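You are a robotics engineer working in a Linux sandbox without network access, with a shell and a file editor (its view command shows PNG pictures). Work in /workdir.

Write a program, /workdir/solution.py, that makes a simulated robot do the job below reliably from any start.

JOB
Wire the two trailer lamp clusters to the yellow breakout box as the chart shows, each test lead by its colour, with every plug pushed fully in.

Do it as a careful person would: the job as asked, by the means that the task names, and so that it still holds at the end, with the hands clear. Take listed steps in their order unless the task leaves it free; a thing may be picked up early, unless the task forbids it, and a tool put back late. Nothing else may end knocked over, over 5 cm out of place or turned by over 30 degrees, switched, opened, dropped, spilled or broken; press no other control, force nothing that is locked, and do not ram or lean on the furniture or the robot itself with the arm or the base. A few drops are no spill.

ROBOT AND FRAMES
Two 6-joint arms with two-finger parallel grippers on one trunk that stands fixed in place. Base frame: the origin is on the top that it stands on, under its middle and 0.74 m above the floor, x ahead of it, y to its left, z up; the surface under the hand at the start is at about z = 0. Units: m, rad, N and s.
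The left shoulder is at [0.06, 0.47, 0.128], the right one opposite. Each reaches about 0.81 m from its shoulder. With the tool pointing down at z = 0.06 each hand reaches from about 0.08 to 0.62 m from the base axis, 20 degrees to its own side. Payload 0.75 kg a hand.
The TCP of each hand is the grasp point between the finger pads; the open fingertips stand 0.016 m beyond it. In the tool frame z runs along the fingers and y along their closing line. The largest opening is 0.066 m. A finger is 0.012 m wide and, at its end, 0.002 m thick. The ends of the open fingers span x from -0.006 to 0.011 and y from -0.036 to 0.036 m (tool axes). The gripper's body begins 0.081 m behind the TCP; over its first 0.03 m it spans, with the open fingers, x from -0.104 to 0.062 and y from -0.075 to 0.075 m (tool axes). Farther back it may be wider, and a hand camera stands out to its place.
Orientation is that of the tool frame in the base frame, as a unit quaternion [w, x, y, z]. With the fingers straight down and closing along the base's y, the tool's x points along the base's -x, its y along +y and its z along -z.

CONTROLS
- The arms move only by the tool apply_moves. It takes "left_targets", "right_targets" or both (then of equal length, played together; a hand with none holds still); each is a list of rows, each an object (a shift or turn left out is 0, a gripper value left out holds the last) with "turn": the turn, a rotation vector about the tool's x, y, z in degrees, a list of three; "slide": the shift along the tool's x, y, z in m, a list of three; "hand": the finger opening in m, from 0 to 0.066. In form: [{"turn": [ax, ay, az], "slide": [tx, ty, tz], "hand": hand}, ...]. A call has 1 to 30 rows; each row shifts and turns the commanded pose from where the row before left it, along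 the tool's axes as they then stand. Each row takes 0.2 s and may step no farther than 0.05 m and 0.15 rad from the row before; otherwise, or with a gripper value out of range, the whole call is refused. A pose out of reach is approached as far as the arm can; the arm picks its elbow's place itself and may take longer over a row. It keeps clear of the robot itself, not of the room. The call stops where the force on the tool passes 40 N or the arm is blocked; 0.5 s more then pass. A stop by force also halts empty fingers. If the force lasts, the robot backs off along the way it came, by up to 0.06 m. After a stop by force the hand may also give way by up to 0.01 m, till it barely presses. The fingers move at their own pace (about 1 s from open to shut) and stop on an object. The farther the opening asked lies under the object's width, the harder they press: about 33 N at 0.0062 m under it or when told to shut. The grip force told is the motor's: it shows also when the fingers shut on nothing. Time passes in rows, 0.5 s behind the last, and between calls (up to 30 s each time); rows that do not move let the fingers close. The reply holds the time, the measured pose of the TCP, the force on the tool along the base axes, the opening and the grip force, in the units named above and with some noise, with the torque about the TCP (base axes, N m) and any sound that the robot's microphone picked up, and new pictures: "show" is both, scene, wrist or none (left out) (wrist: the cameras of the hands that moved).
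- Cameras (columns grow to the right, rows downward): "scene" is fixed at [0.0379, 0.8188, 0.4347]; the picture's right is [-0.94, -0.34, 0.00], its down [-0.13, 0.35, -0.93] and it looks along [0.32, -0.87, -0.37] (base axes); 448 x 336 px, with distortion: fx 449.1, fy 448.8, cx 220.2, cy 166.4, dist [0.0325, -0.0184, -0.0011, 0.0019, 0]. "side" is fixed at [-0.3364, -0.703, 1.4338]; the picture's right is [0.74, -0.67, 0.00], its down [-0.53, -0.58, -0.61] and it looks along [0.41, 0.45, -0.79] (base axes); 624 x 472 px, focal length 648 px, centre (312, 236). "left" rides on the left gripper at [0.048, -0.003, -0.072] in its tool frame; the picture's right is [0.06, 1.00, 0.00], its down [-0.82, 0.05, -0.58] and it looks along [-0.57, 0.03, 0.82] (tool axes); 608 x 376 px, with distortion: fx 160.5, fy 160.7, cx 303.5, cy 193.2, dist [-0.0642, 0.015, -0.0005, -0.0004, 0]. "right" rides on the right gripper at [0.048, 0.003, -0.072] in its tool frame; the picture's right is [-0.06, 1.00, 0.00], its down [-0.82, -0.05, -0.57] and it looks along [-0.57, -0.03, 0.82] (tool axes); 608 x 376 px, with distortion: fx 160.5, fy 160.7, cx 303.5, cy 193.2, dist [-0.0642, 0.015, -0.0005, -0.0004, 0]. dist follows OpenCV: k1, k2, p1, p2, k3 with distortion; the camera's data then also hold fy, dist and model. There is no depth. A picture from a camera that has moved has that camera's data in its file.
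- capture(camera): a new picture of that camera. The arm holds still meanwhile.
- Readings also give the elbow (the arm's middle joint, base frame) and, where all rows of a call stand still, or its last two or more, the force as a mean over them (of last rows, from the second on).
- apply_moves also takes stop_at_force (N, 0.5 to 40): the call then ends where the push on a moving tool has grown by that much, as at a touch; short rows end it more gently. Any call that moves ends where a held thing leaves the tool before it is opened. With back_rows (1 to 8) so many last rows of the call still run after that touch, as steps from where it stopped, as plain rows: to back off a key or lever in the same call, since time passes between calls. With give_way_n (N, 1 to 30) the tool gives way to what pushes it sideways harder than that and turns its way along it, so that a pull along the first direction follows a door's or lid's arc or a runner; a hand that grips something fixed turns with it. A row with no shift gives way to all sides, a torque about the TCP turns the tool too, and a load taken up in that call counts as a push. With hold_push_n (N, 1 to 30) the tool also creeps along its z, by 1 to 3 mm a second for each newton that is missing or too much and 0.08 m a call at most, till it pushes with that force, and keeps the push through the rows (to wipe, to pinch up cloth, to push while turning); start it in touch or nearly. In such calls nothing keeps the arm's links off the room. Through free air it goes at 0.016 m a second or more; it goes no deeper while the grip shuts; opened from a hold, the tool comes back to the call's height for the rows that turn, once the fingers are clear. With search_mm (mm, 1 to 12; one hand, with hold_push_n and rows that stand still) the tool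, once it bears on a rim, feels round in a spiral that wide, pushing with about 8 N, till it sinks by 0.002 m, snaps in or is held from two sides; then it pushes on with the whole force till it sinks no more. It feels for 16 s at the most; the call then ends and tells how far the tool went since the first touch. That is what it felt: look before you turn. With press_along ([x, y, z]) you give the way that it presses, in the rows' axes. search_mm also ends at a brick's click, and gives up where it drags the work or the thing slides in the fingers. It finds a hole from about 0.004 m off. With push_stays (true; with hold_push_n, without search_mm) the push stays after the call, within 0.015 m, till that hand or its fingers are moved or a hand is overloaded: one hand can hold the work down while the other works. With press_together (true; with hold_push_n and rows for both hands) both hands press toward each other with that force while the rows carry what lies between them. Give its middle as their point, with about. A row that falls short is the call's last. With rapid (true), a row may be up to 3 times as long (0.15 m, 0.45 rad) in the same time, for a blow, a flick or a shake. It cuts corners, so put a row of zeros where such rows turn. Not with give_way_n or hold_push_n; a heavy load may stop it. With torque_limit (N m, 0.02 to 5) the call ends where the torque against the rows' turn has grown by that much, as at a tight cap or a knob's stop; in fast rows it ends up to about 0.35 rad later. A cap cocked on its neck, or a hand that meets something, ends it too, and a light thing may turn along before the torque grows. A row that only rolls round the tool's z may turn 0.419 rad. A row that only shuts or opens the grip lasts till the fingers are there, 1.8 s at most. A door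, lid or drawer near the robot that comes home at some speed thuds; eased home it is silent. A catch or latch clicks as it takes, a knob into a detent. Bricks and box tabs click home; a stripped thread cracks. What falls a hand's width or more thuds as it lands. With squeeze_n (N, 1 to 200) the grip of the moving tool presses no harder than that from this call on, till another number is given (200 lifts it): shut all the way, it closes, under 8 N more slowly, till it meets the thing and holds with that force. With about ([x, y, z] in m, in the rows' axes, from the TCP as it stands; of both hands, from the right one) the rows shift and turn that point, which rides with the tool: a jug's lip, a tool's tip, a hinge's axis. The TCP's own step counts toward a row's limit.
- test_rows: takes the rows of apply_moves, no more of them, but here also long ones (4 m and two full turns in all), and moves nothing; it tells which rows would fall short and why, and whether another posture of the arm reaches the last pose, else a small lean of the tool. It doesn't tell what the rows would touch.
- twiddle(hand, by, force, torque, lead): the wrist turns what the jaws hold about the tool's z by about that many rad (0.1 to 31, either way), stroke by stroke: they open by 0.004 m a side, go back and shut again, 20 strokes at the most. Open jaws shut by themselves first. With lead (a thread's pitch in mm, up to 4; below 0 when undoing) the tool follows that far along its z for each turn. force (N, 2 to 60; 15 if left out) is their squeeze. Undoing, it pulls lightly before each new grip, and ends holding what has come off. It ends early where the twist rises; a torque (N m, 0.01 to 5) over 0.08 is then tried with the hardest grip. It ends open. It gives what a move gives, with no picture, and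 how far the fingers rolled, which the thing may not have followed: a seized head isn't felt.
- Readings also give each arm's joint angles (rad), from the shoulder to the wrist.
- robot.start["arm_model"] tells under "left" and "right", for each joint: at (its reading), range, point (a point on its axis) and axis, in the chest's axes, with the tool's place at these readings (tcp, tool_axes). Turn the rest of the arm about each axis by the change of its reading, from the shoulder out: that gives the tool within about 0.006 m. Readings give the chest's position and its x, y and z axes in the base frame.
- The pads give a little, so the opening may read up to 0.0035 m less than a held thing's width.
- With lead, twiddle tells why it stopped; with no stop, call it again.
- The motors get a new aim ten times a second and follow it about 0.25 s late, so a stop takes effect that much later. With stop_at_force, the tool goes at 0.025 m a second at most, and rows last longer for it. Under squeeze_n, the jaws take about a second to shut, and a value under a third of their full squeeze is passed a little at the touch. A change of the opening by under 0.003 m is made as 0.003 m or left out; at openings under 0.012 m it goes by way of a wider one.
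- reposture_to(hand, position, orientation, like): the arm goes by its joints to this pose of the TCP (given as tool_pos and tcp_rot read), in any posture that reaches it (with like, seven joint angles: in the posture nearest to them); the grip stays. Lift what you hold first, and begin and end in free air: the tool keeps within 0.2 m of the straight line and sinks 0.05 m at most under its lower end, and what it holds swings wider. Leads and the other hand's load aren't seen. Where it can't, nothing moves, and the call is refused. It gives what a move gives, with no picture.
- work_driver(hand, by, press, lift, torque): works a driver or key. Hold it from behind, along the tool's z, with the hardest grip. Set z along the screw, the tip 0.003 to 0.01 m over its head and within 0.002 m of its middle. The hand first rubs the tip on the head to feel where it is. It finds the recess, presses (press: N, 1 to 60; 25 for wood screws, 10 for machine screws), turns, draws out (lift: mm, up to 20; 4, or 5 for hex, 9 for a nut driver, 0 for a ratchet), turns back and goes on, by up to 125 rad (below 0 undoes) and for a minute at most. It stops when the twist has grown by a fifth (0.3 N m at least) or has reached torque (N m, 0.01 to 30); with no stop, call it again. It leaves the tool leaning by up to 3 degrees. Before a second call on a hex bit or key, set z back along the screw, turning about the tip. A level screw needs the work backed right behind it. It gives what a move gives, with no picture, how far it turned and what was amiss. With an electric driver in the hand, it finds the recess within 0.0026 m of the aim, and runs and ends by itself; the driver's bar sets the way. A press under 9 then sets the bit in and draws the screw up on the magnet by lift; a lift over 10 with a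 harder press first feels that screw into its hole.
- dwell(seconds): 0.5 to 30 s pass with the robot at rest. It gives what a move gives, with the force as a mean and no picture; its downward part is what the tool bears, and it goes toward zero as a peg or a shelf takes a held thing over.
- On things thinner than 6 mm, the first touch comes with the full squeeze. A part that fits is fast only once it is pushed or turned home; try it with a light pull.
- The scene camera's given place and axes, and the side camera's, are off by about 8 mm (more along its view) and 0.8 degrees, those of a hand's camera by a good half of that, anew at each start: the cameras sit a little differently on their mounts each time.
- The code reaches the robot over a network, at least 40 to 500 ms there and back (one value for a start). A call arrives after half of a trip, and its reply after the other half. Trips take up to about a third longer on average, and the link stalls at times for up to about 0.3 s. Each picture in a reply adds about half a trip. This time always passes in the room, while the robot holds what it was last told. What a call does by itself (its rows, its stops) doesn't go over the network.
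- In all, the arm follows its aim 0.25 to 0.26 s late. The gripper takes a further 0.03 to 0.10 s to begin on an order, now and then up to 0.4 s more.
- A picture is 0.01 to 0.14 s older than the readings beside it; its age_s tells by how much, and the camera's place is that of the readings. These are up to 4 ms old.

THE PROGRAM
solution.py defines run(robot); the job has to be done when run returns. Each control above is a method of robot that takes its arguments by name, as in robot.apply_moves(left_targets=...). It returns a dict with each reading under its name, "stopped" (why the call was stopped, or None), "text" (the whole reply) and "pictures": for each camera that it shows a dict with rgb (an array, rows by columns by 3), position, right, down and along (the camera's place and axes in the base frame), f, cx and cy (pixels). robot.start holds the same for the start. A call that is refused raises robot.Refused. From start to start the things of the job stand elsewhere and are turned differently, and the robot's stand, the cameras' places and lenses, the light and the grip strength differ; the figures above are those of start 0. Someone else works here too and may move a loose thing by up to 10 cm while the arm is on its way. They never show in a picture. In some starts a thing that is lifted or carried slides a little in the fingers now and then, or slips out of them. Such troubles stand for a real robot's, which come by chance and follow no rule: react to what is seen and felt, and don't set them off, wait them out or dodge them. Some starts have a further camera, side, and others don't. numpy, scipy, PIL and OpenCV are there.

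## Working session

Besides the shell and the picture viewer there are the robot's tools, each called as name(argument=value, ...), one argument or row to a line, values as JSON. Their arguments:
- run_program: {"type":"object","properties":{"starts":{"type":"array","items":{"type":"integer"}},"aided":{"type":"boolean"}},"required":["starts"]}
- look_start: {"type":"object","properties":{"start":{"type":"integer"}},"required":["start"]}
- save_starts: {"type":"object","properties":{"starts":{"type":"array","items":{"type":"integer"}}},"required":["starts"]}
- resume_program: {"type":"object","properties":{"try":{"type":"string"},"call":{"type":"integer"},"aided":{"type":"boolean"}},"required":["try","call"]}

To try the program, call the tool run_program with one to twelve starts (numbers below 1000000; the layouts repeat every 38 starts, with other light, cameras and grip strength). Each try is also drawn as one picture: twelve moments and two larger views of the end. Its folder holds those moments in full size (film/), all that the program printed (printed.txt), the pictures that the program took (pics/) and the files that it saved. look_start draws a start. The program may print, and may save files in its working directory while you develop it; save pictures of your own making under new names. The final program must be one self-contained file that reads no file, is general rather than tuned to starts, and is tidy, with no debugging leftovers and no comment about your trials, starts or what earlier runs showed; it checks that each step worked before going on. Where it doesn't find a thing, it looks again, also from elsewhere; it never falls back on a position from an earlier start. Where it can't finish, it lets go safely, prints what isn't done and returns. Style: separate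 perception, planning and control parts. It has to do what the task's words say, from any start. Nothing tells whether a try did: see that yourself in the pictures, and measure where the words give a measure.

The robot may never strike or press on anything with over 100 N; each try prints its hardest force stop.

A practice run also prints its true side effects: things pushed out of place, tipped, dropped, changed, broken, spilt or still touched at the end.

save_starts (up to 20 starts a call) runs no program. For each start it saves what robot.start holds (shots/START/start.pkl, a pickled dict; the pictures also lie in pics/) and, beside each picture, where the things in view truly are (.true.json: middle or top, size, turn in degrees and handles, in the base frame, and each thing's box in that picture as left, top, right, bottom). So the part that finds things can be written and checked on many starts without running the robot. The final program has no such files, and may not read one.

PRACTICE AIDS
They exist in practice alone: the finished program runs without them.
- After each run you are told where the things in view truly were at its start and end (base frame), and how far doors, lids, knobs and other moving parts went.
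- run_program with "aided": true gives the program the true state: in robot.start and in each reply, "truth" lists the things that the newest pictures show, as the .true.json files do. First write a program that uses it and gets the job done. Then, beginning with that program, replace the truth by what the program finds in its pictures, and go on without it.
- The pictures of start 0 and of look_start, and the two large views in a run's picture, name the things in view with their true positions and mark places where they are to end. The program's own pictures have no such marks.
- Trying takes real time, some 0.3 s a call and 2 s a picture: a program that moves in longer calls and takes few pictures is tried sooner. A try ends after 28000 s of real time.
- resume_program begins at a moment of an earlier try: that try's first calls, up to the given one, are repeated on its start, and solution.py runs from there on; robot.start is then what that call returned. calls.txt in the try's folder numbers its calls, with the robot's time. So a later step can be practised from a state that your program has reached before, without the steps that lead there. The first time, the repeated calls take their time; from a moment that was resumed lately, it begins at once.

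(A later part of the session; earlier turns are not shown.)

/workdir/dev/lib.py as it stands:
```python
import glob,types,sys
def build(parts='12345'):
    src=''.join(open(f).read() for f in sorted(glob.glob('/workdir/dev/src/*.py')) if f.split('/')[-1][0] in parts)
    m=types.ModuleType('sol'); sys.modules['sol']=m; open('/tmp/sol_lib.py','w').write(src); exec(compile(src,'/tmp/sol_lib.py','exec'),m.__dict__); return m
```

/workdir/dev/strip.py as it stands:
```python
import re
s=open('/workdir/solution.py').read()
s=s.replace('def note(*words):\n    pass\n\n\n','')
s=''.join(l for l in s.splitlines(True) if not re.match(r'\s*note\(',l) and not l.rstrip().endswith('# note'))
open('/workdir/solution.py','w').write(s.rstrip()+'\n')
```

```bash
cd /workdir/dev; cat src/6_plan.py src/7_control.py
```

```text
# ======================================================================================
# Planning: grips, and which plug goes where next
# ======================================================================================

NARROW_OPEN = 24 * MM
CORD_LENGTH = 0.38
HEEL_HEIGHT = 2 * MM
HOVER = 60 * MM

# The two rolls about its pin, toward the arm's own side, between which a plug is wriggled in; the first is the approach's.
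WRIGGLES = np.array([(0, 24), (0, -24), (10, 32), (18, 38)]) * DEG


def gripper_points(opening):
    """Points on the outside of the fingers, their rail and the bracket above it (tool frame)."""
    fingers = [(16, 0, 10, 2.5), (-3, -7, 14, 11.5), (-22, -14, 18, 20.5), (-40, -21, 22, 29.5), (-60, -28, 28, 35.5)]
    body = [(-66, -26, 26, 75), (-95, -26, 26, 75), (-81, -42, 62, 22), (-95, -104, -70, 24), (-130, -104, -70, 24)]
    sections = [(z, x0, x1, half + opening / MM / 2) for z, x0, x1, half in fingers] + body
    return np.array([(x, y, z) for z, x0, x1, half in sections
                     for x in np.linspace(x0, x1, 3) for y in np.linspace(-half, half, 5)]) * MM


@dataclass(frozen=True)
class Grip:
    """How the fingers take a plug by its sides: leaning forward, turned from its axis, and how far behind its middle."""

    tilt: float
    twist: float
    back: float

    def on(self, plug_frame):
        """The tool's pose for a plug that lies so."""
        rotation = tilted(self.tilt, self.twist)
        heel = turn([0, 0, self.twist]) @ [-5 * MM, 0, HEEL_HEIGHT - HALF_WIDTH] - [self.back, 0, 0]
        return plug_frame @ pose(rotation, heel - rotation @ FINGER_HEEL)

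    @property
    def opening(self):
        return NARROW_OPEN + 20 * MM * abs(np.sin(self.twist))

    @property
    def widths(self):
        """The openings between which the fingers stop if they hold the plug and nothing else."""
        return (2.5 * MM, 13.3 * MM) if self.back else (10 * MM, 13.3 * MM)

    @property
    def shut(self):
        """The grip once the closing fingers have turned the plug in line with them."""
        return replace(self, twist=np.pi * round(self.twist / np.pi))


def list_grips(tilts, twists, backs):
    return [Grip(tilt * DEG, twist * DEG, back * MM) for back, twist, tilt in product(backs, twists, tilts)]


SEATING_GRIPS = list_grips((30, 38), (0, 20, -20, 40, -40), (0,))
SHIFTING_GRIPS = list_grips((30, 15, 45, 0), (0, 20, -20, 40, -40, 180, 150, -150), (0, 18))


def backed(tool, distance):
    """A tool pose drawn back along its fingers."""
    return moved(tool, -distance * tool[:3, 2])


def rolled(plug_frame, roll):
    """A plug's pose rolled about its pin; a positive roll leans the hand to the left."""
    return plug_frame @ pose(turn([-roll, 0, 0]))


def clearance(points, boxes):
    """The least distance of any of the points from any of the boxes (frame, low, high)."""
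    gaps = [1.0]
    for frame, low, high in boxes:
        local = apply(inverse(frame), points)
        gaps.append(np.linalg.norm(np.maximum(0, np.maximum(low - local, local - high)), axis=-1).min())
    return min(gaps)


def cord_path(first, second):
    """Roughly where a lead's cord lies between its plugs' poses, seen from above."""
    ends = [apply(frame, [-25 * MM, 0, 0])[:2] for frame in (first, second)]
    t = np.linspace(0, 1, 60)[:, None]
    for handle in np.arange(0.02, 0.3, 0.01):
        path = (ends[0] * (1 - t) ** 3 + 3 * (ends[0] - handle * first[:2, 0]) * (1 - t) ** 2 * t
                + 3 * (ends[1] - handle * second[:2, 0]) * (1 - t) * t ** 2 + ends[1] * t ** 3)
        if np.linalg.norm(np.diff(path, axis=0), axis=1).sum() > CORD_LENGTH - 0.02:
            break
    return path


def in_shadow(seat, place):
    """Whether a plug at this place on the bench would lie beneath one that is seated so."""
    x, y, _ = apply(inverse(seat), [*place, 0])
    return x > -50 * MM and abs(y) < 22 * MM


@dataclass
class Step:
    """Pick a plug up with an arm and seat it in a socket or, if there is none, lay it down at a spot."""

    plug: Plug
    arm: object
    grip: Grip
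    cost: float
    socket: tuple = None
    rolls: np.ndarray = None
    spot: np.ndarray = None


class Scene:
    """What is known of the units, the seated plugs and the loose ones, and of the steps that failed."""

    def __init__(self):
        self.units = make_units()
        self.seated = set()
        self.plugs, self.benches, self.failures = [], [], []

    def seat(self, socket):
        return self.units[socket[0]].seat(socket[1])

    def open_sockets(self, colour):
        return [socket for socket in CHART[colour] if socket not in self.seated]

    def obstacles(self, margin=0.0, without=None):
        """Boxes (frame, low, high) round the units and the seated plugs."""
        boxes = [(unit.frame, unit.low, unit.high) for name, unit in self.units.items() if name != without]
        boxes += [(self.seat(socket), np.array([-25, -7, -7]) * MM, np.array([13, 7, 7]) * MM) for socket in self.seated]
        return [(frame, low - margin, high + margin) for frame, low, high in boxes]

    def failed_grips(self, plug):
        """The grips of the steps that failed with this plug where it lies now."""
        return [step.grip for step in self.failures
                if step.plug.colour == plug.colour and np.linalg.norm(step.plug.place - plug.place) < 25 * MM]

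    def trust(self, plug):
        """A plug's score, lowered where it was tried in vain and beyond the lamps, where other things stand."""
        aside = not self.units["right"].frame[1, 3] - 0.135 < plug.place[1] < self.units["left"].frame[1, 3] + 0.2
        return plug.score - 0.2 * aside - min(0.04 * len(self.failed_grips(plug)), 0.2) * (plug.score < 0.7)

    def take_in(self, found):
        """Keeps the likeliest of the plugs found, as many of each colour as are still loose."""
        self.plugs = []
        for colour in CHART:
            likely = [plug for plug in distinct([p for p in found if p.colour == colour]) if self.trust(plug) > 0.47]
            self.plugs += sorted(likely, key=self.trust, reverse=True)[:len(self.open_sockets(colour))]

    def busy_share(self, points, ignore=None):
        """The share of the points (rows of them) at which the nearest view shows something other than bench."""
        middle = points.reshape(-1, 3).mean(0)
        codes = np.full(points.shape[:-1], UNSEEN)
        for bench in sorted(self.benches, key=lambda b: np.linalg.norm(b.eye[:2] - middle[:2])):
            codes = np.where(codes == UNSEEN, bench.codes_at(points), codes)
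            if np.all(codes != UNSEEN):
                break
        return np.mean(np.where(codes == UNSEEN, 0.1, (codes != BENCH) & (codes != CODE.get(ignore))))

    def clutter(self, plug):
        """How much of the room that the fingers need at a plug is taken by other leads."""
        return self.busy_share(apply(plug.frame, patch(range(-18, 15), range(-14, 15), 6)), ignore=plug.colour)


class Planner:
    def __init__(self, scene, arms):
        self.scene, self.arms = scene, arms

    def can_grip(self, arm, plug_frame, grip, slack=LEAST_SLACK):
        tool, outline = grip.on(plug_frame), gripper_points(grip.opening)
        if abs(wrap(heading(plug_frame) + grip.twist)) > 105 * DEG:
            return False
        points = np.vstack([apply(backed(tool, back), outline) for back in (0, 0.02, 0.04, HOVER)])
        if clearance(points, self.scene.obstacles()) < 3 * MM:
            return False
        return arm.model.reaches(tool, slack) and arm.model.reaches(backed(tool, HOVER), slack)

    def rolls_for(self, arm, socket, grip):
        """The rolls between which an arm can wriggle a plug into a socket, or None."""
        seat, outline = self.scene.seat(socket), gripper_points(2 * HALF_WIDTH)
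        others = self.scene.obstacles(without=socket[0])
        for rolls in WRIGGLES * arm.side:
            tools = [grip.shut.on(rolled(seat, roll)) for roll in rolls]
            if all(arm.model.reaches(tool, 22 * MM) and clearance(apply(tool, outline), others) > 2 * MM for tool in tools):
                return rolls
        return None

    def untried(self, grips, plug):
        """The grips, with those that failed on this plug put last."""
        return sorted(grips, key=self.scene.failed_grips(plug).count)

    @staticmethod
    def strain(goal, mate):
        """The cost of dragging a lead's other plug along."""
        return 0.0 if mate is None else 25 * max(0.0, np.linalg.norm((goal - mate)[:2, 3]) - 0.27)

    def burden(self, colour):
        """The cost of the loose plugs that a lead's cord would lie over once it is wired."""
        path = cord_path(*(self.scene.seat(socket) for socket in CHART[colour]))
        gaps = [np.linalg.norm(path - plug.place, axis=1).min() for plug in self.scene.plugs if plug.colour != colour]
        return sum(2 * np.clip(2 - gap / 0.018, 0, 1) for gap in gaps)

    def seating(self, plug, socket, mate):
        """The step that seats a plug at once, if one arm reaches both it and the socket."""
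        seat = self.scene.seat(socket)
        arms = sorted(self.arms, key=lambda arm: np.linalg.norm(arm.model.shoulder - seat[:3, 3]))
        for grip, arm in product(self.untried(SEATING_GRIPS, plug), arms):
            rolls = self.rolls_for(arm, socket, grip) if self.can_grip(arm, plug.frame, grip) else None
            if rolls is not None:
                buried = sum(in_shadow(seat, other.place) for other in self.scene.plugs if other is not plug)
                return Step(plug, arm, grip, self.strain(seat, mate) + 6 * buried + abs(grip.twist) + abs(rolls[0]), socket, rolls)
        return None

    def spots(self, yaw, seat, mate):
        """Places (cost, pose) to lay a plug on its way to a seat, best first."""
        front = min(unit.frame[0, 3] for unit in self.scene.units.values())
        middle = self.scene.units["box"].frame[1, 3]
        zone = patch(range(-44, 33, 2), range(-20, 21, 2), 0)
        spots = []
        for x, y in product(front - np.arange(0.085, 0.22, 0.015), middle + np.arange(-0.3, 0.3, 0.01)):
            spot = flat(x, y, yaw, HALF_WIDTH)
            cost = 25 * self.scene.busy_share(apply(spot, zone)) + 5 * abs(x - front + 0.11) + 3 * abs(y - seat[1, 3])
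            if mate is not None:
                cost += 2 * self.strain(spot, mate) + 3 * (abs(y - mate[1, 3]) < 0.04)
            spots.append((cost, spot))
        return sorted(spots, key=lambda spot: spot[0])

    def shifting(self, plug, socket, mate):
        """The step that lays a plug on a free spot from which it can be seated, even if its cord turns it somewhat."""
        seaters = [(arm, grip) for arm in self.arms for grip in SEATING_GRIPS[:2] if self.rolls_for(arm, socket, grip) is not None]
        grips = product(self.untried(SHIFTING_GRIPS, plug), self.arms)
        grip, arm = next(((grip, arm) for grip, arm in grips if self.can_grip(arm, plug.frame, grip)), (None, None))
        if grip is None or not seaters:
            return None
        seater, seating_grip = seaters[0]
        yaw = np.sign(heading(plug.frame)) * 80 * DEG if grip.shut.twist else 0.0
        for cost, spot in self.spots(yaw, self.scene.seat(socket), mate):
            turned = (spot @ flat(0, 0, change) for change in (-30 * DEG, 30 * DEG))
            if np.linalg.norm(spot[:2, 3] - plug.place) > 0.03 and self.can_grip(arm, spot, grip.shut, 25 * MM) \
                    and all(seater.model.reaches(seating_grip.on(frame)) for frame in turned):
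                return Step(plug, arm, grip, 3 + cost, spot=spot)
        return None

    def steps_for(self, colour):
        """The possible next steps with a lead. Its cord stays uncrossed if its left plug goes to its left socket."""
        scene = self.scene
        plugs = sorted((plug for plug in scene.plugs if plug.colour == colour), key=lambda plug: plug.place[1])
        sockets = sorted(scene.open_sockets(colour), key=lambda socket: scene.seat(socket)[1, 3])
        ends = [scene.seat(socket) for socket in CHART[colour] if socket in scene.seated]
        for plan in (self.seating, self.shifting):
            steps = []
            for (i, plug), (j, socket) in product(enumerate(plugs), enumerate(sockets)):
                mate = next(iter(ends + [other.frame for other in plugs if other is not plug]), None)
                step = plan(plug, socket, mate)
                if step:
                    step.cost += 20 * scene.clutter(plug) + 2 * len(scene.failed_grips(plug)) + 1.5 * (len(plugs) == 2 and i != j)
                    steps.append(step)
            if steps:
                break
        return steps

    def next_step(self, current):
        """The cheapest step; the lead that is in hand at present is preferred."""
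        steps = []
        for colour in CHART:
            begun = len(self.scene.open_sockets(colour)) < 2
            for step in self.steps_for(colour):
                step.cost += -4 if colour == current else -1 if begun else self.burden(colour)
                steps.append(step)
        return min(steps, key=lambda step: step.cost, default=None)


# ======================================================================================
# Control
# ======================================================================================

ROW_SHIFT, ROW_TURN = 0.04, 0.13


class Mishap(Exception):
    """A step did not work out."""


def between(first, last):
    """Poses at a row's distance from each other, on the straight way from one pose to another."""
    gap = difference(last, first)
    count = int(max(np.linalg.norm(gap[:3]) / ROW_SHIFT, np.linalg.norm(gap[3:]) / ROW_TURN)) + 1
    return [moved(first, gap[:3] * share, gap[3:] * share) for share in np.arange(1, count + 1) / count]


class Arm:
    """An arm's latest state. Readings and commands are in the motors' terms; tool is the true pose."""

    def __init__(self, start, name):
        self.name, self.side = name, 1 if name == "left" else -1
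        picture = start["pictures"][name]
        self.model, self.lens = ArmModel(start, name), Lens(picture)
        self.update(start)
        axes = Rotation.from_matrix(np.transpose([picture["right"], picture["down"], picture["along"]]))
        self.mount = inverse(self.reading) @ pose(axes.as_matrix(), picture["position"])
        self.command, self.adrift, self.view = self.reading, True, None

    def update(self, reply):
        rotation = Rotation.from_quat(np.roll(reply[self.name + "_tcp_rot"], -1))
        self.reading = pose(rotation.as_matrix(), reply[self.name + "_tool_pos"])
        self.joints = np.array(reply[self.name + "_joint angles"])[MOVING_JOINTS]
        self.opening = reply[self.name + "_gripper_width"]

    @property
    def tool(self):
        return self.model.corrected(self.reading, self.model.sensitivity(self.joints, self.reading))

    @property
    def held_back(self):
        """Whether the tool trails its command by more than friction and weight account for."""
        lag = difference(self.command, self.reading)
        return np.linalg.norm(lag[:2]) > 17 * MM or lag[2] > 32 * MM or np.linalg.norm(lag[3:]) > 6 * DEG

    def way_through(self, goals):
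        """Commands, a row apart and all within reach, that take the tool through these true poses."""
        way = [self.command]
        for goal in goals:
            last = self.model.within_reach(self.model.reading_for(goal, self.joints))
            way += [self.model.within_reach(command) for command in between(way[-1], last)]
        return way[1:]

    def rows_through(self, commands):
        """Rows that take the command in straight lines through these poses."""
        rows = []
        for goal in commands:
            for command in between(self.command, goal):
                shift, spin = difference(command, self.command).reshape(2, 3) @ self.command[:3, :3]
                rows.append({"slide": shift.tolist(), "turn": (spin / DEG).tolist()})
                self.command = command
        return rows


class Rig:
    """Moves the arms and keeps their state."""

    def __init__(self, robot):
        self.robot = robot
        self.arms = [Arm(robot.start, name) for name in ("left", "right")]
        self.heard = ""

    def call(self, control, moving, **arguments):
        """Makes a call and takes in its reply. If it ends early, the moving arms' commands are no longer known exactly."""
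        try:
            reply = control(**arguments)
        except self.robot.Refused as refusal:
            trouble = f"a move was refused: {refusal}"
        else:
            trouble = reply["stopped"] or "out of reach" in reply["text"] and "a pose was out of reach"
            self.heard += str(reply.get("heard", ""))
            for arm in self.arms:
                arm.update(reply)
                if arm.name in reply.get("pictures", {}):
                    arm.view = View(arm, reply["pictures"][arm.name]["rgb"])
        if trouble:
            for arm in moving:
                arm.command, arm.adrift = arm.reading, True
            raise Mishap(trouble)

    def anchor(self, arm, goal):
        """Goes to a pose by the joints, which ties the command to a known pose."""
        arm.command = arm.model.within_reach(arm.model.reading_for(goal, arm.joints))
        orientation = np.roll(Rotation.from_matrix(arm.command[:3, :3]).as_quat(), 1)
        self.call(self.robot.reposture_to, [arm], hand=arm.name, position=arm.command[:3, 3].tolist(),
                  orientation=orientation.tolist(), like=list(self.robot.start[arm.name + "_joint angles"]))
        arm.adrift = False

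    def drive(self, commands, opening=None, look=False):
        """Takes each arm's command through its poses; opening is given to all of them at the start."""
        rows = {arm: arm.rows_through(way) or [{}] for arm, way in commands.items()}
        length = max(len(each) for each in rows.values())
        if look and length > 1:
            length += 1
        for each in rows.values():
            each.extend({} for _ in range(length - len(each)))
            if opening is not None:
                each[0]["hand"] = float(opening)
        for first in range(0, length, 30):
            targets = {arm.name + "_targets": each[first:first + 30] for arm, each in rows.items()}
            self.call(self.robot.apply_moves, rows, show="wrist" if look and first + 30 >= length else "none", **targets)

    def move(self, goals, **options):
        """Takes each arm's tool through true poses, to within the joints' friction."""
        self.drive({arm: arm.way_through(poses) for arm, poses in goals.items()}, **options)

    def carry(self, arm, goals, look=False):
        """Moves like that in short stages, and ends where a cord holds the arm back."""
        way, stage = arm.way_through(goals), []
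        for command in way:
            stage.append(command)
            if command is way[-1] or np.linalg.norm((command - arm.command)[:3, 3]) > 0.025:
                self.drive({arm: stage}, look=look and command is way[-1])
                stage = []
                if arm.held_back:
                    raise Mishap("a cord is caught")

    def steer(self, arm, point, places, rotation=None):
        """Takes a point of the tool through places, making up at each for what it missed the one before by.

        The joints' friction stays the same only while they keep moving one way, so the tool must already
        have come along this line. The first step also makes up for what it misses a rotation by."""
        for place in places:
            tool = arm.tool
            goal = tool[:3, :3] if rotation is None else rotation
            gap, rotation = difference(pose(goal, place - goal @ point), tool), None
            self.drive({arm: [moved(arm.command, gap[:3], gap[3:])]})

    def set_opening(self, arm, opening):
        self.drive({arm: []}, opening=opening)


class Push:
    """Presses a point of the tool along a direction with a chosen force, by leading the soft joints that far."""

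    def __init__(self, rig, arm, point, direction):
        self.rig, self.arm, self.point, self.direction = rig, arm, point, direction
        self.rotation, self.start = arm.tool[:3, :3], apply(arm.tool, point)
        self.lead = np.linalg.solve(arm.model.forward(arm.joints)[1], difference(arm.command, arm.reading))

    @property
    def advance(self):
        return (apply(self.arm.tool, self.point) - self.start) @ self.direction

    def press(self, force, roll=0.0):
        """Presses from where the point has got to, with the tool rolled about the line of the push."""
        arm, model = self.arm, self.arm.model
        rotation = turn(-roll * self.direction) @ self.rotation
        lever = rotation @ self.point
        goal = pose(rotation, self.start + self.advance * self.direction - lever)
        joints = model.solve(model.reading_for(goal, arm.joints), arm.joints)
        if joints is None:
            raise Mishap("the socket is out of reach")
        self.rig.drive({arm: [model.forward(joints + self.lead + model.give(joints, force * self.direction, lever))[0]]})
```

```bash
cd /workdir/dev; cat src/8_job.py
```

```text
# ======================================================================================
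# The work: looking
# ======================================================================================

CLEAR_HEIGHT = 0.095

# Views of the bench: distance before the box, lean of the fingers (degrees), distance of each hand from the middle, height.
BENCH_VIEWS = ((0.125, 30, 0.125, 0.2), (0.17, 8, 0.17, 0.2), (0.24, 0, 0.22, 0.2), (0.14, 15, 0.27, 0.19),
               (0.13, 15, 0.11, 0.16), (0.29, -5, 0.13, 0.2))


def note(*words):
    pass


def raised(arm):
    """The tool's pose drawn back along its fingers till it clears the plugs and cords."""
    tool = arm.tool
    return backed(tool, max(0.0, CLEAR_HEIGHT - tool[2, 3]) / max(0.5, -tool[2, 2]))


def parked(arm):
    return pose(tilted(5 * DEG), [0.24, 0.02 + 0.41 * arm.side, 0.26])


def facing(unit, left, back=0.085, roll=0.0):
    """The tool's pose for a close look at a unit's face, at a distance to the left of its middle."""
    return unit.frame @ pose(turn([-roll, 0, 0]) @ tilted(45 * DEG), [-back, left, 0.115])


class Lookout:
    """Takes the hands' cameras where they have to look, and keeps the scene up to date."""

    def __init__(self, rig, scene):
        self.rig, self.scene, self.arms = rig, scene, rig.arms

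    def look_from(self, goals):
        self.rig.move({arm: [raised(arm), goal] for arm, goal in zip(self.arms, goals)}, opening=WIDE_OPEN, look=True)
        return [arm.view for arm in self.arms]

    def calibrate_cameras(self):
        """Finds where the cameras sit on the hands, from how they see the fingers."""
        for arm in self.arms:
            self.rig.anchor(arm, pose(tilted(0), [0.24, 0.24 * arm.side, 0.22]))
        fits = {arm: [] for arm in self.arms}
        for x, y in ((0.22, 0.225), (0.2, 0.17), (0.25, 0.2)):
            shots = {arm: [] for arm in self.arms}
            for opening in (WIDE_OPEN, NARROW_OPEN):
                self.rig.move({arm: [pose(tilted(-25 * DEG), [x, 0.025 + y * arm.side, 0.12])] for arm in self.arms}, opening=opening)
                self.rig.drive({arm: [] for arm in self.arms}, look=True)
                for arm in self.arms:
                    shots[arm].append((arm.opening, arm.view.rgb))
            for arm in self.arms:
                fits[arm].append(fit_mount(arm.lens, arm.mount, shots[arm]))
                note("mount", arm.name, fits[arm][-1][1])
            best = {arm: max(fits[arm], key=lambda fit: fit[1]) for arm in self.arms}
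            if all(agreement > 0.8 for _, agreement in best.values()):
                break
        for arm in self.arms:
            arm.mount = best[arm][0]

    def first_sightings(self, x, y):
        """Looks for the units anywhere ahead. Returns the views and what they show, or None if a unit is missing."""
        units, sightings = self.scene.units, []
        views = self.look_from([pose(tilted(45 * DEG), [x, y + 0.13 * arm.side, 0.15]) for arm in self.arms])
        for view in views:
            for unit in (units["box"], units[view.arm.name]):
                _, in_camera = search_face(view, unit, rolls=(-6, -3, 0, 3, 6), rise=40)
                seen = sight_marks(view, unit, in_camera, 8, least=0.6)
                note("search", view.arm.name, unit.name, len(seen), (view.camera @ in_camera)[:3, 3])
                if len(seen) >= 4:
                    unit.frame = flat(*(view.camera @ in_camera)[:2, 3])
                    sightings += seen
        if {s.unit.name for s in sightings} != set(units) or len({id(s.view) for s in sightings}) < 2:
            return None
        return views, sightings

    def close_views(self):
        """Close views of all sockets."""
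        left, box, right = (self.scene.units[name] for name in ("left", "box", "right"))
        return self.look_from([facing(left, 0), facing(box, -0.08)]) + self.look_from([facing(box, 0.05), facing(right, 0)])

    def survey(self):
        """Finds the units, and from them the errors of the arms' readings."""
        for x, y in ((0.29, 0.035), (0.26, 0.09), (0.26, -0.02), (0.31, 0.05)):
            first = self.first_sightings(x, y)
            if first is None:
                continue
            calibrate(first[1])
            views = first[0] + self.close_views()
            for reach in (12, 4):
                sightings = [s for view, unit in product(views, self.scene.units.values())
                             for s in sight_marks(view, unit, inverse(view.camera) @ unit.frame, reach)]
                calibrate(sightings or first[1])
            misfits = np.array([np.linalg.norm(s.view.project(apply(s.unit.frame, s.point)) - s.pixel) for s in sightings])
            note("calibrated", len(sightings), np.sum(misfits < 0.8), [(*u.frame[:2, 3], heading(u.frame) / DEG) for u in self.scene.units.values()])
            if np.sum(misfits < 0.8) > max(50, 0.85 * len(misfits)):
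                return
            for arm in self.arms:
                arm.model.errors = 0 * arm.model.errors
        raise Mishap("the box and the lamp clusters were not found")

    def follow_units(self, views):
        """Checks that the units still stand where they did, and looks for those that don't."""
        scene = self.scene
        for unit in scene.units.values():
            counts = [track_unit(view, unit, unit.frame, 10, [0.004, 0.004, 0.002, 0.03], scene.seated)[1] for view in views]
            if sum(counts) >= 2:
                continue
            middle = scene.units["box"].frame[:3, 3]
            for back in (0.2, 0.16):
                goals = [pose(tilted(45 * DEG), [middle[0] - back, middle[1] + 0.13 * arm.side, 0.16]) for arm in self.arms]
                found = (find_moved_unit(view, unit, scene.seated) for view in self.look_from(goals))
                frame = next((frame for frame in found if frame is not None), None)
                note("refind", unit.name, counts, None if frame is None else (frame - unit.frame)[:2, 3] / MM)
                if frame is not None:
                    unit.frame = flat(*frame[:2, 3], heading(frame))
                    break

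    def find_plugs(self):
        """Looks at the bench from more and more places, till all loose plugs are seen well."""
        scene = self.scene
        scene.benches, found = [], []
        for index, (back, tilt, spread, height) in enumerate(BENCH_VIEWS):
            x, y = scene.units["box"].frame[:2, 3]
            views = self.look_from([pose(tilted(tilt * DEG), [x - back, y + spread * arm.side, height]) for arm in self.arms])
            if index == 0:
                self.follow_units(views)
            for view in views:
                bench = BenchView(view, scene.obstacles(3 * MM))
                scene.benches.append(bench)
                found += [plug for colour in CHART if scene.open_sockets(colour) for plug in bench.plugs(colour)]
            scene.take_in(found)
            if index > 0 and sum(plug.score > 0.62 for plug in scene.plugs) + len(scene.seated) == len(COLOUR_OF):
                break
        note("plugs", index + 1, [(p.colour[:3], *np.round(p.place * 100), round(heading(p.frame) / DEG), p.score) for p in scene.plugs])

    def check_sockets(self):
        """Reopens each socket whose ring is in plain view, for no plug is in it."""
        for view, unit in product(self.close_views(), self.scene.units.values()):
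            for sighting in sight_marks(view, unit, inverse(view.camera) @ unit.frame, 4, least=0.85):
                if sighting.mark[0] == "ring":
                    note("EMPTY", unit.name, sighting.mark)
                    self.scene.seated.discard((unit.name, sighting.mark[1]))


# ======================================================================================
# The work: handling a plug
# ======================================================================================

# Where the pin is aimed, left of and above the socket's middle, at each try.
AIMS = np.array([(0, 0), (0, 0), (0, 2), (0, -2), (2, 0), (-2, 0)]) * MM

# The force of each stroke of the wriggling. Turning the pin breaks its friction, so this stays below what slides a unit.
STROKE_FORCES = np.r_[6, 6, np.linspace(8, 14, 13), [14] * 9]


class Handling:
    """Carries out one step."""

    def __init__(self, rig, planner, step):
        self.rig, self.planner, self.scene, self.step = rig, planner, planner.scene, step
        self.arm, self.grip, self.plug = step.arm, step.grip, step.plug
        self.holding = False

    def perform(self):
        try:
            self.hover()
            self.pick()
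            if self.step.socket:
                self.seat()
            else:
                self.lay(self.step.spot, run_up=0.08, move=self.rig.carry)
        finally:
            self.finish()

    def finish(self):
        """Leaves the hand empty and clear, laying a plug that it still holds back where it came from."""
        try:
            if self.holding and self.arm.opening > self.grip.widths[0]:
                spot = self.plug.frame @ flat(-0.03, 0, self.grip.twist - self.grip.shut.twist)
                self.lay(spot, run_up=0.02, move=lambda arm, goals: self.rig.move({arm: goals}))
        finally:
            if self.arm.opening < NARROW_OPEN - 4 * MM:
                self.rig.set_opening(self.arm, NARROW_OPEN)
            self.rig.carry(self.arm, [raised(self.arm)])

    def hover(self):
        """Goes to just over the plug and finds it anew from there."""
        arm = self.arm
        goals = {other: [parked(other)] for other in self.rig.arms if other is not arm}
        for _ in range(4):
            above = backed(self.grip.on(self.plug.frame), HOVER)
            self.rig.move({**goals, arm: [backed(above, 0.03), above]}, look=True)
            seen = BenchView(arm.view, self.scene.obstacles(3 * MM)).find_again(self.plug)
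            note("hover", seen and (seen.score, (seen.place - self.plug.place) / MM, wrap(heading(seen.frame) - heading(self.plug.frame)) / DEG))
            if seen is None or not self.planner.can_grip(arm, seen.frame, self.grip, 0.8 * LEAST_SLACK):
                break
            gap, self.plug, goals = difference(seen.frame, self.plug.frame), seen, {}
            if np.linalg.norm(gap[:3]) < 12 * MM and abs(gap[5]) < 12 * DEG:
                return
        raise Mishap(f"the {self.plug.colour} plug was not where it could be gripped")

    def pick(self):
        """Comes down with the fingers together, so that no other cord gets between them, and opens them just over the plug."""
        arm, rig = self.arm, self.rig
        height = (2 + 2 * (len(self.scene.failed_grips(self.plug)) % 2)) * MM
        tool = moved(self.grip.on(self.plug.frame), [0, 0, height])
        heel, upward = apply(tool, FINGER_HEEL), tool[:3, 2] / tool[2, 2]
        rig.move({arm: [backed(tool, HOVER - 5 * MM)]}, opening=2 * MM)
        rig.move({arm: [backed(tool, 0.04)]})
        rig.steer(arm, FINGER_HEEL, [heel + rise * MM * upward for rise in (21, 13)])
        rig.set_opening(arm, self.grip.opening)
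        rig.steer(arm, FINGER_HEEL, [heel + rise * MM * upward for rise in (6, 0)])
        short = apply(arm.tool, FINGER_HEEL) - heel
        note("down", short / MM)
        rig.drive({arm: [moved(arm.command, [0, 0, max(short[2], 0) + MM])]})
        rig.set_opening(arm, 0.0)
        note("grip", arm.opening / MM)
        if not self.grip.widths[0] < arm.opening < self.grip.widths[1]:
            raise Mishap(f"the grip on the {self.plug.colour} plug is not clean")
        self.holding = True

    def arc_to(self, goal):
        """Poses that lift the plug and take it to a goal, high enough that its cord sweeps no other lead along."""
        start = raised(self.arm)
        gap = difference(goal, start)
        top = moved(start, gap[:3] / 2, gap[3:] / 2)
        top[2, 3] = np.clip(0.07 + 0.45 * np.linalg.norm(gap[:2]), top[2, 3], 0.17)
        return [start, top, goal]

    def lay(self, spot, run_up, move):
        """Lays the plug down going forward, so that its cord trails straight behind it."""
        arm = self.arm
        tool = moved(self.grip.shut.on(spot), [0, 0, 3 * MM])
        slope = np.array([0, 0, 0.06]) - run_up * spot[:3, 0]
        move(arm, self.arc_to(moved(tool, slope)) + [moved(tool, 0.35 * slope)])
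        self.rig.steer(arm, np.zeros(3), [tool[:3, 3] + share * slope for share in (0.15, 0)])
        self.rig.set_opening(arm, NARROW_OPEN)
        self.holding = False

    def check_hold(self, unit, left):
        """Looks at the plug against the bench before its socket. Returns its pose in the tool's frame."""
        arm, held = self.arm, inverse(self.grip.shut.on(np.eye(4)))
        for aside in (0, 0.03):
            self.rig.carry(arm, self.arc_to(unit.frame @ pose(tilted(5 * DEG), [-0.14, left + aside * arm.side, 0.1])), look=True)
            shift = measure_hold(arm.view, self.plug.colour, held)
            note("hold", arm.opening / MM, None if shift is None else shift / MM)
            if shift is not None and arm.opening > self.grip.widths[0] and -7 * MM < shift[0] < 8 * MM and abs(shift[1]) < 5 * MM:
                return held @ pose(place=[shift[0], 0, shift[1]])
        raise Mishap(f"the {self.plug.colour} plug is not held well")

    def sight_unit(self, unit, left):
        """The pose of the socket's unit as this arm sees it from close by."""
        arm = self.arm
        for aside, back in ((0, 0.085), (0.025, 0.1)):
            self.rig.carry(arm, [facing(unit, left + aside * arm.side, back, self.step.rolls[0])], look=True)
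            frame, agreed = track_unit(arm.view, unit, unit.frame, 10, [0.01, 0.01, 0.002, 0.05], self.scene.seated)
            note("locate", agreed, (frame - unit.frame)[:3, 3] / MM, (heading(frame) - heading(unit.frame)) / DEG)
            if agreed >= 3:
                unit.frame = flat(*frame[:2, 3], heading(frame))
                return frame
        raise Mishap(f"the {unit.name} unit was not where it had been")

    def aim(self, unit, frame, held, offset):
        """Steers the pin's tip to the socket's mouth. Returns where that is."""
        arm, rig, tip = self.arm, self.rig, apply(held, PIN_TIP)
        socket, way = unit.sockets[self.step.socket[1]], frame[:3, :3] @ [1, 0, -0.15]
        touching = rolled(frame @ pose(place=socket - PIN_TIP), self.step.rolls[0]) @ inverse(held)
        rig.carry(arm, [moved(touching, -0.05 * way), moved(touching, -0.023 * way)], look=True)
        found, agreed = track_unit(arm.view, unit, frame, 5, [0.001, 0.002, 0.002, 0.002], self.scene.seated)
        note("near", agreed, (found - frame)[:3, 3] / MM)
        mouth = apply(found, socket + [0, *offset])
        rig.steer(arm, tip, [mouth - back * MM * way for back in (15, 10, 6.5)], touching[:3, :3])
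        for back in (4, 3.5, 3, 2.5):
            rig.steer(arm, tip, [mouth - back * MM * way])
            error = apply(arm.tool, tip) - mouth
            error -= error @ frame[:3, 0] * way
            if np.linalg.norm(error) < 0.7 * MM:
                break
        note("aim", back, error / MM, difference(arm.tool, touching)[3:] / DEG)
        rig.steer(arm, tip, [mouth + MM * way])
        return mouth

    def push_home(self, tip, direction, mouth):
        """Wriggles the pin in till the plug snaps home. If it doesn't, draws it out again and returns False."""
        push = Push(self.rig, self.arm, tip, direction)
        depth = (push.start - mouth) @ direction
        strokes = [(3, 0), (6, 0)] + [(force, (index + 1) % 2) for index, force in enumerate(STROKE_FORCES)]
        stroke = self.step.rolls[1] - self.step.rolls[0]
        self.rig.heard = ""
        trace = [f"{depth / MM:.1f}"]  # note
        for index, (force, side) in enumerate(strokes):
            push.press(force, side * stroke)
            trace.append(f"{force:.0f}:{(depth + push.advance) / MM:.1f}")  # note
            if "snap" in self.rig.heard:
                note("push", " ".join(trace), "SNAP")
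                push.press(-2, side * stroke)
                return True
            if depth + push.advance > PIN + 5 * MM or index >= 3 and (depth + push.advance < 2.5 * MM or push.advance < MM):
                break
        note("push", " ".join(trace), "MISS")
        for index, force in enumerate(STROKE_FORCES):
            if depth + push.advance < 2.5 * MM:
                break
            push.press(-force - 2, (index + 1) % 2 * stroke)
        return "snap" in self.rig.heard

    def seat(self):
        arm, socket = self.arm, self.step.socket
        unit = self.scene.units[socket[0]]
        left = unit.sockets[socket[1]][1]
        for offset in AIMS:
            held = self.check_hold(unit, left)
            frame = self.sight_unit(unit, left)
            mouth = self.aim(unit, frame, held, offset)
            if self.push_home(apply(held, PIN_TIP), frame[:3, 0], mouth):
                self.holding = False
                self.scene.seated.add(socket)
                return
            self.rig.carry(arm, [moved(arm.tool, [0, 0, 5 * MM] - 0.035 * frame[:3, 0])])
        raise Mishap(f"the {self.plug.colour} plug did not go into its socket")


# ======================================================================================
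# The work: the whole job
# ======================================================================================

MOST_STEPS = 40


class Job:
    def __init__(self, robot):
        self.rig, self.scene = Rig(robot), Scene()
        self.arms = self.rig.arms
        self.planner, self.lookout = Planner(self.scene, self.arms), Lookout(self.rig, self.scene)
        self.current = None

    @property
    def done(self):
        return len(self.scene.seated) == len(COLOUR_OF)

    def recover(self):
        """Ties the command of each arm that was stopped to a known pose again."""
        for arm in self.arms:
            if arm.adrift:
                self.rig.move({arm: [raised(arm)]})
                self.rig.anchor(arm, moved(arm.tool, [0, 0, 0.04]))

    def next_plug(self):
        """Moves one plug. Returns False if there is none that can be moved."""
        self.lookout.find_plugs()
        step = self.planner.next_step(self.current)
        if step is None:
            return False
        self.current = step.plug.colour
        note("STEP", self.current, step.arm.name, step.socket, step.plug.place, heading(step.plug.frame) / DEG, (step.grip.tilt / DEG, step.grip.twist / DEG, step.grip.back), step.rolls / DEG if step.socket else step.spot[:2, 3], step.cost, self.scene.clutter(step.plug))
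        try:
            Handling(self.rig, self.planner, step).perform()
        except Mishap:
            self.scene.failures.append(step)
            raise
        return True

    def wire(self):
        idle = 0
        for _ in range(MOST_STEPS):
            try:
                self.recover()
                if self.done:
                    self.lookout.check_sockets()
                if self.done or idle == 2:
                    return
                idle = 0 if self.next_plug() else idle + 1
            except Mishap as mishap:
                note("MISHAP", mishap)
                print(f"Trying anew: {mishap}.")

    def work(self):
        try:
            self.lookout.calibrate_cameras()
            self.lookout.survey()
            self.wire()
            self.rig.move({arm: [raised(arm), parked(arm)] for arm in self.arms}, opening=WIDE_OPEN)
        except Mishap as mishap:
            print(f"Stopped: {mishap}.")
        for socket, colour in COLOUR_OF.items():
            if socket not in self.scene.seated:
                print(f"Not done: no {colour} plug is seated in {socket[1]} of the {socket[0]} unit.")


def run(robot):
    Job(robot).work()
```

```bash
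cd /workdir/dev; cat hooks.py an.py build.sh; ls /workdir/runs | tail -20; ls /workdir/runs/029_start20 | head -30
```

```text
# ---- dev hooks
import pickle as _pk, time as _time
_LOG=[]; _NOTES=[]; _N=[0]; _JOB=[None]; _T=[0]
def _fmt(w):
    if isinstance(w,(float,np.floating)): return '%.3g'%w
    if isinstance(w,(np.ndarray,list,tuple)): return '('+','.join(_fmt(x) for x in w)+')'
    return str(w)
def note(*words):
    _NOTES.append((_N[0],_T[0],[str(w) if isinstance(w,Exception) else w for w in words])); open('notes.txt','a').write('%d t%.0f '%(_N[0],_T[0])+' '.join(_fmt(w) for w in words)+'\n')
class _Spy:
    def __init__(s,r): s._r=r; s.start=r.start; s.Refused=r.Refused; _LOG.append(dict(name='start',reply=r.start))
    def __getattr__(s,name):
        def call(**kw):
            r=getattr(s._r,name)(**kw); _N[0]+=1; _T[0]=r.get('time_s',_T[0])
            e=dict(name=name,n=_N[0],kw={k:v for k,v in kw.items() if not k.endswith('targets')},reply={k:v for k,v in r.items() if k!='pictures'})
            e['pics']={c:cv2.imencode('.png',p['rgb'])[1] for c,p in r.get('pictures',{}).items()}
            j=_JOB[0]
            if j: e['cmd']={a.name:a.command.copy() for a in j.arms}; e['units']={n:u.frame for n,u in j.scene.units.items()}; e['seated']=set(j.scene.seated); e['cal']={a.name:(a.mount,a.model.errors) for a in j.arms}
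            _LOG.append(e)
            if r.get('heard') and 'snap' not in str(r['heard']): note('HEARD',r['heard'])
            if r.get('stopped'): note('STOPPED',r['stopped'])
            return r
        return call
_init=Job.__init__
def _init2(s,robot): _init(s,robot); _JOB[0]=s
Job.__init__=_init2
_run=run
def run(robot):
    t=_time.process_time()
    try: _run(_Spy(robot))
    finally:
        _pk.dump((_LOG,_NOTES),open('log2.pkl','wb'))
        c=lambda k:sum(n[2][0]==k for n in _NOTES)
        print('seated',len(_JOB[0].scene.seated),'steps',c('STEP'),'pushes',c('push'),'mishaps',c('MISHAP'),'calls',_N[0],'t',_T[0],'cpu %.0f'%(_time.process_time()-t))
def restore(robot,name,n):
    L,N=_pk.load(open(f'/workdir/runs/{name}/log2.pkl','rb')); e=[x for x in L if x.get('n')==n][0]; now=robot.start; robot.start=L[0].get('first',L[0]['reply'])
    if not robot.start['pictures']: robot.start=_pk.load(open('/workdir/runs/015_start2/log2.pkl','rb'))[0][0]['reply']
    job=Job(robot); _N[0]=n; _LOG[0]['first']=robot.start
    for a in job.arms: a.update(now); a.mount,a.model.errors=e['cal'][a.name]; a.command=e['cmd'][a.name]
    for k,u in job.scene.units.items(): u.frame=e['units'][k]
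    job.scene.seated=set(e['seated']); return job
def truth(*names): return [(t['name'][:3],np.round(np.array(t['centre'])*1e3).tolist(),t['yaw'],t['tilt']) for t in _LOG[-1]['reply'].get('truth',[]) if t['name'].split()[0] in names and t['name'].endswith('plug') and t['centre'][2]>0.02]
from common import *
import lib,types,sys
S=lib.build('1234567'); from sol import *
np.set_printoptions(precision=1,suppress=True,linewidth=200)
class Run:
    def __init__(s,name):
        s.L,s.N=pickle.load(open(f'/workdir/runs/{name}/log2.pkl','rb')); s.st=s.L[0]['reply']; s.A={h:Arm(s.st,h) for h in('left','right')}
    def arm(s,n,h):
        a=s.A[h]; e=s.L[n]; a.update(e['reply']); a.mount,a.model.errors=e['cal'][h]; a.command=e['cmd'][h]; return a
    def view(s,n,h): return View(s.arm(n,h),cv2.imdecode(s.L[n]['pics'][h],1))
    def rgb(s,n,h): return cv2.imdecode(s.L[n]['pics'][h],1)[::-1,::-1].copy()
    def scene(s,n):
        sc=Scene(); sc.seated=s.L[n]['seated']
        for k,u in sc.units.items(): u.frame=s.L[n]['units'][k]
        return sc
    def truth(s,n,name): return [t for t in s.L[n]['reply'].get('truth',[]) if t['name']==name]
    def step(s,n): return [x[2] for x in s.N if x[0]<=n and x[2][0]=='STEP'][-1]
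    def notes(s,k): return [x for x in s.N if x[2][0]==k]
def rv(A,B): return Rotation.from_matrix(A[:3,:3]@B[:3,:3].T).as_rotvec()/DEG
def tag(im,t): cv2.putText(im,str(t),(5,18),0,0.6,(255,0,255),2); return im
def show(R,items,cols=2,box=None,z=1):
    o=[]
    for n,h in items:
        im=R.rgb(n,h)
        if box: im=im[box[1]:box[3],box[0]:box[2]]
        o.append(tag(cv2.resize(im,None,fx=z,fy=z,interpolation=cv2.INTER_CUBIC),f'{n}{h[0]}'))
    save('a',grid(o,cols))
#!/bin/bash
cd /workdir/dev; cat src/*.py > /workdir/solution.py
if [ "$1" = final ]; then python strip.py; else cat hooks.py $1 >> /workdir/solution.py; fi
python -c "import ast;ast.parse(open('/workdir/solution.py').read())"; python -m pyflakes /workdir/solution.py 2>/dev/null; wc -l /workdir/solution.py
014_start9
015_start2
015_start20
015_start9
016_start2
017_start2
018_start2
019_start2
020_start2
021_start2
022_start2
023_start2
024_start2
025_start2
026_start2
027_start2
028_start2
029_start2
029_start20
029_start9
calls.txt
film
film.png
log2.pkl
notes.txt
pics
printed.txt
solution.py
```

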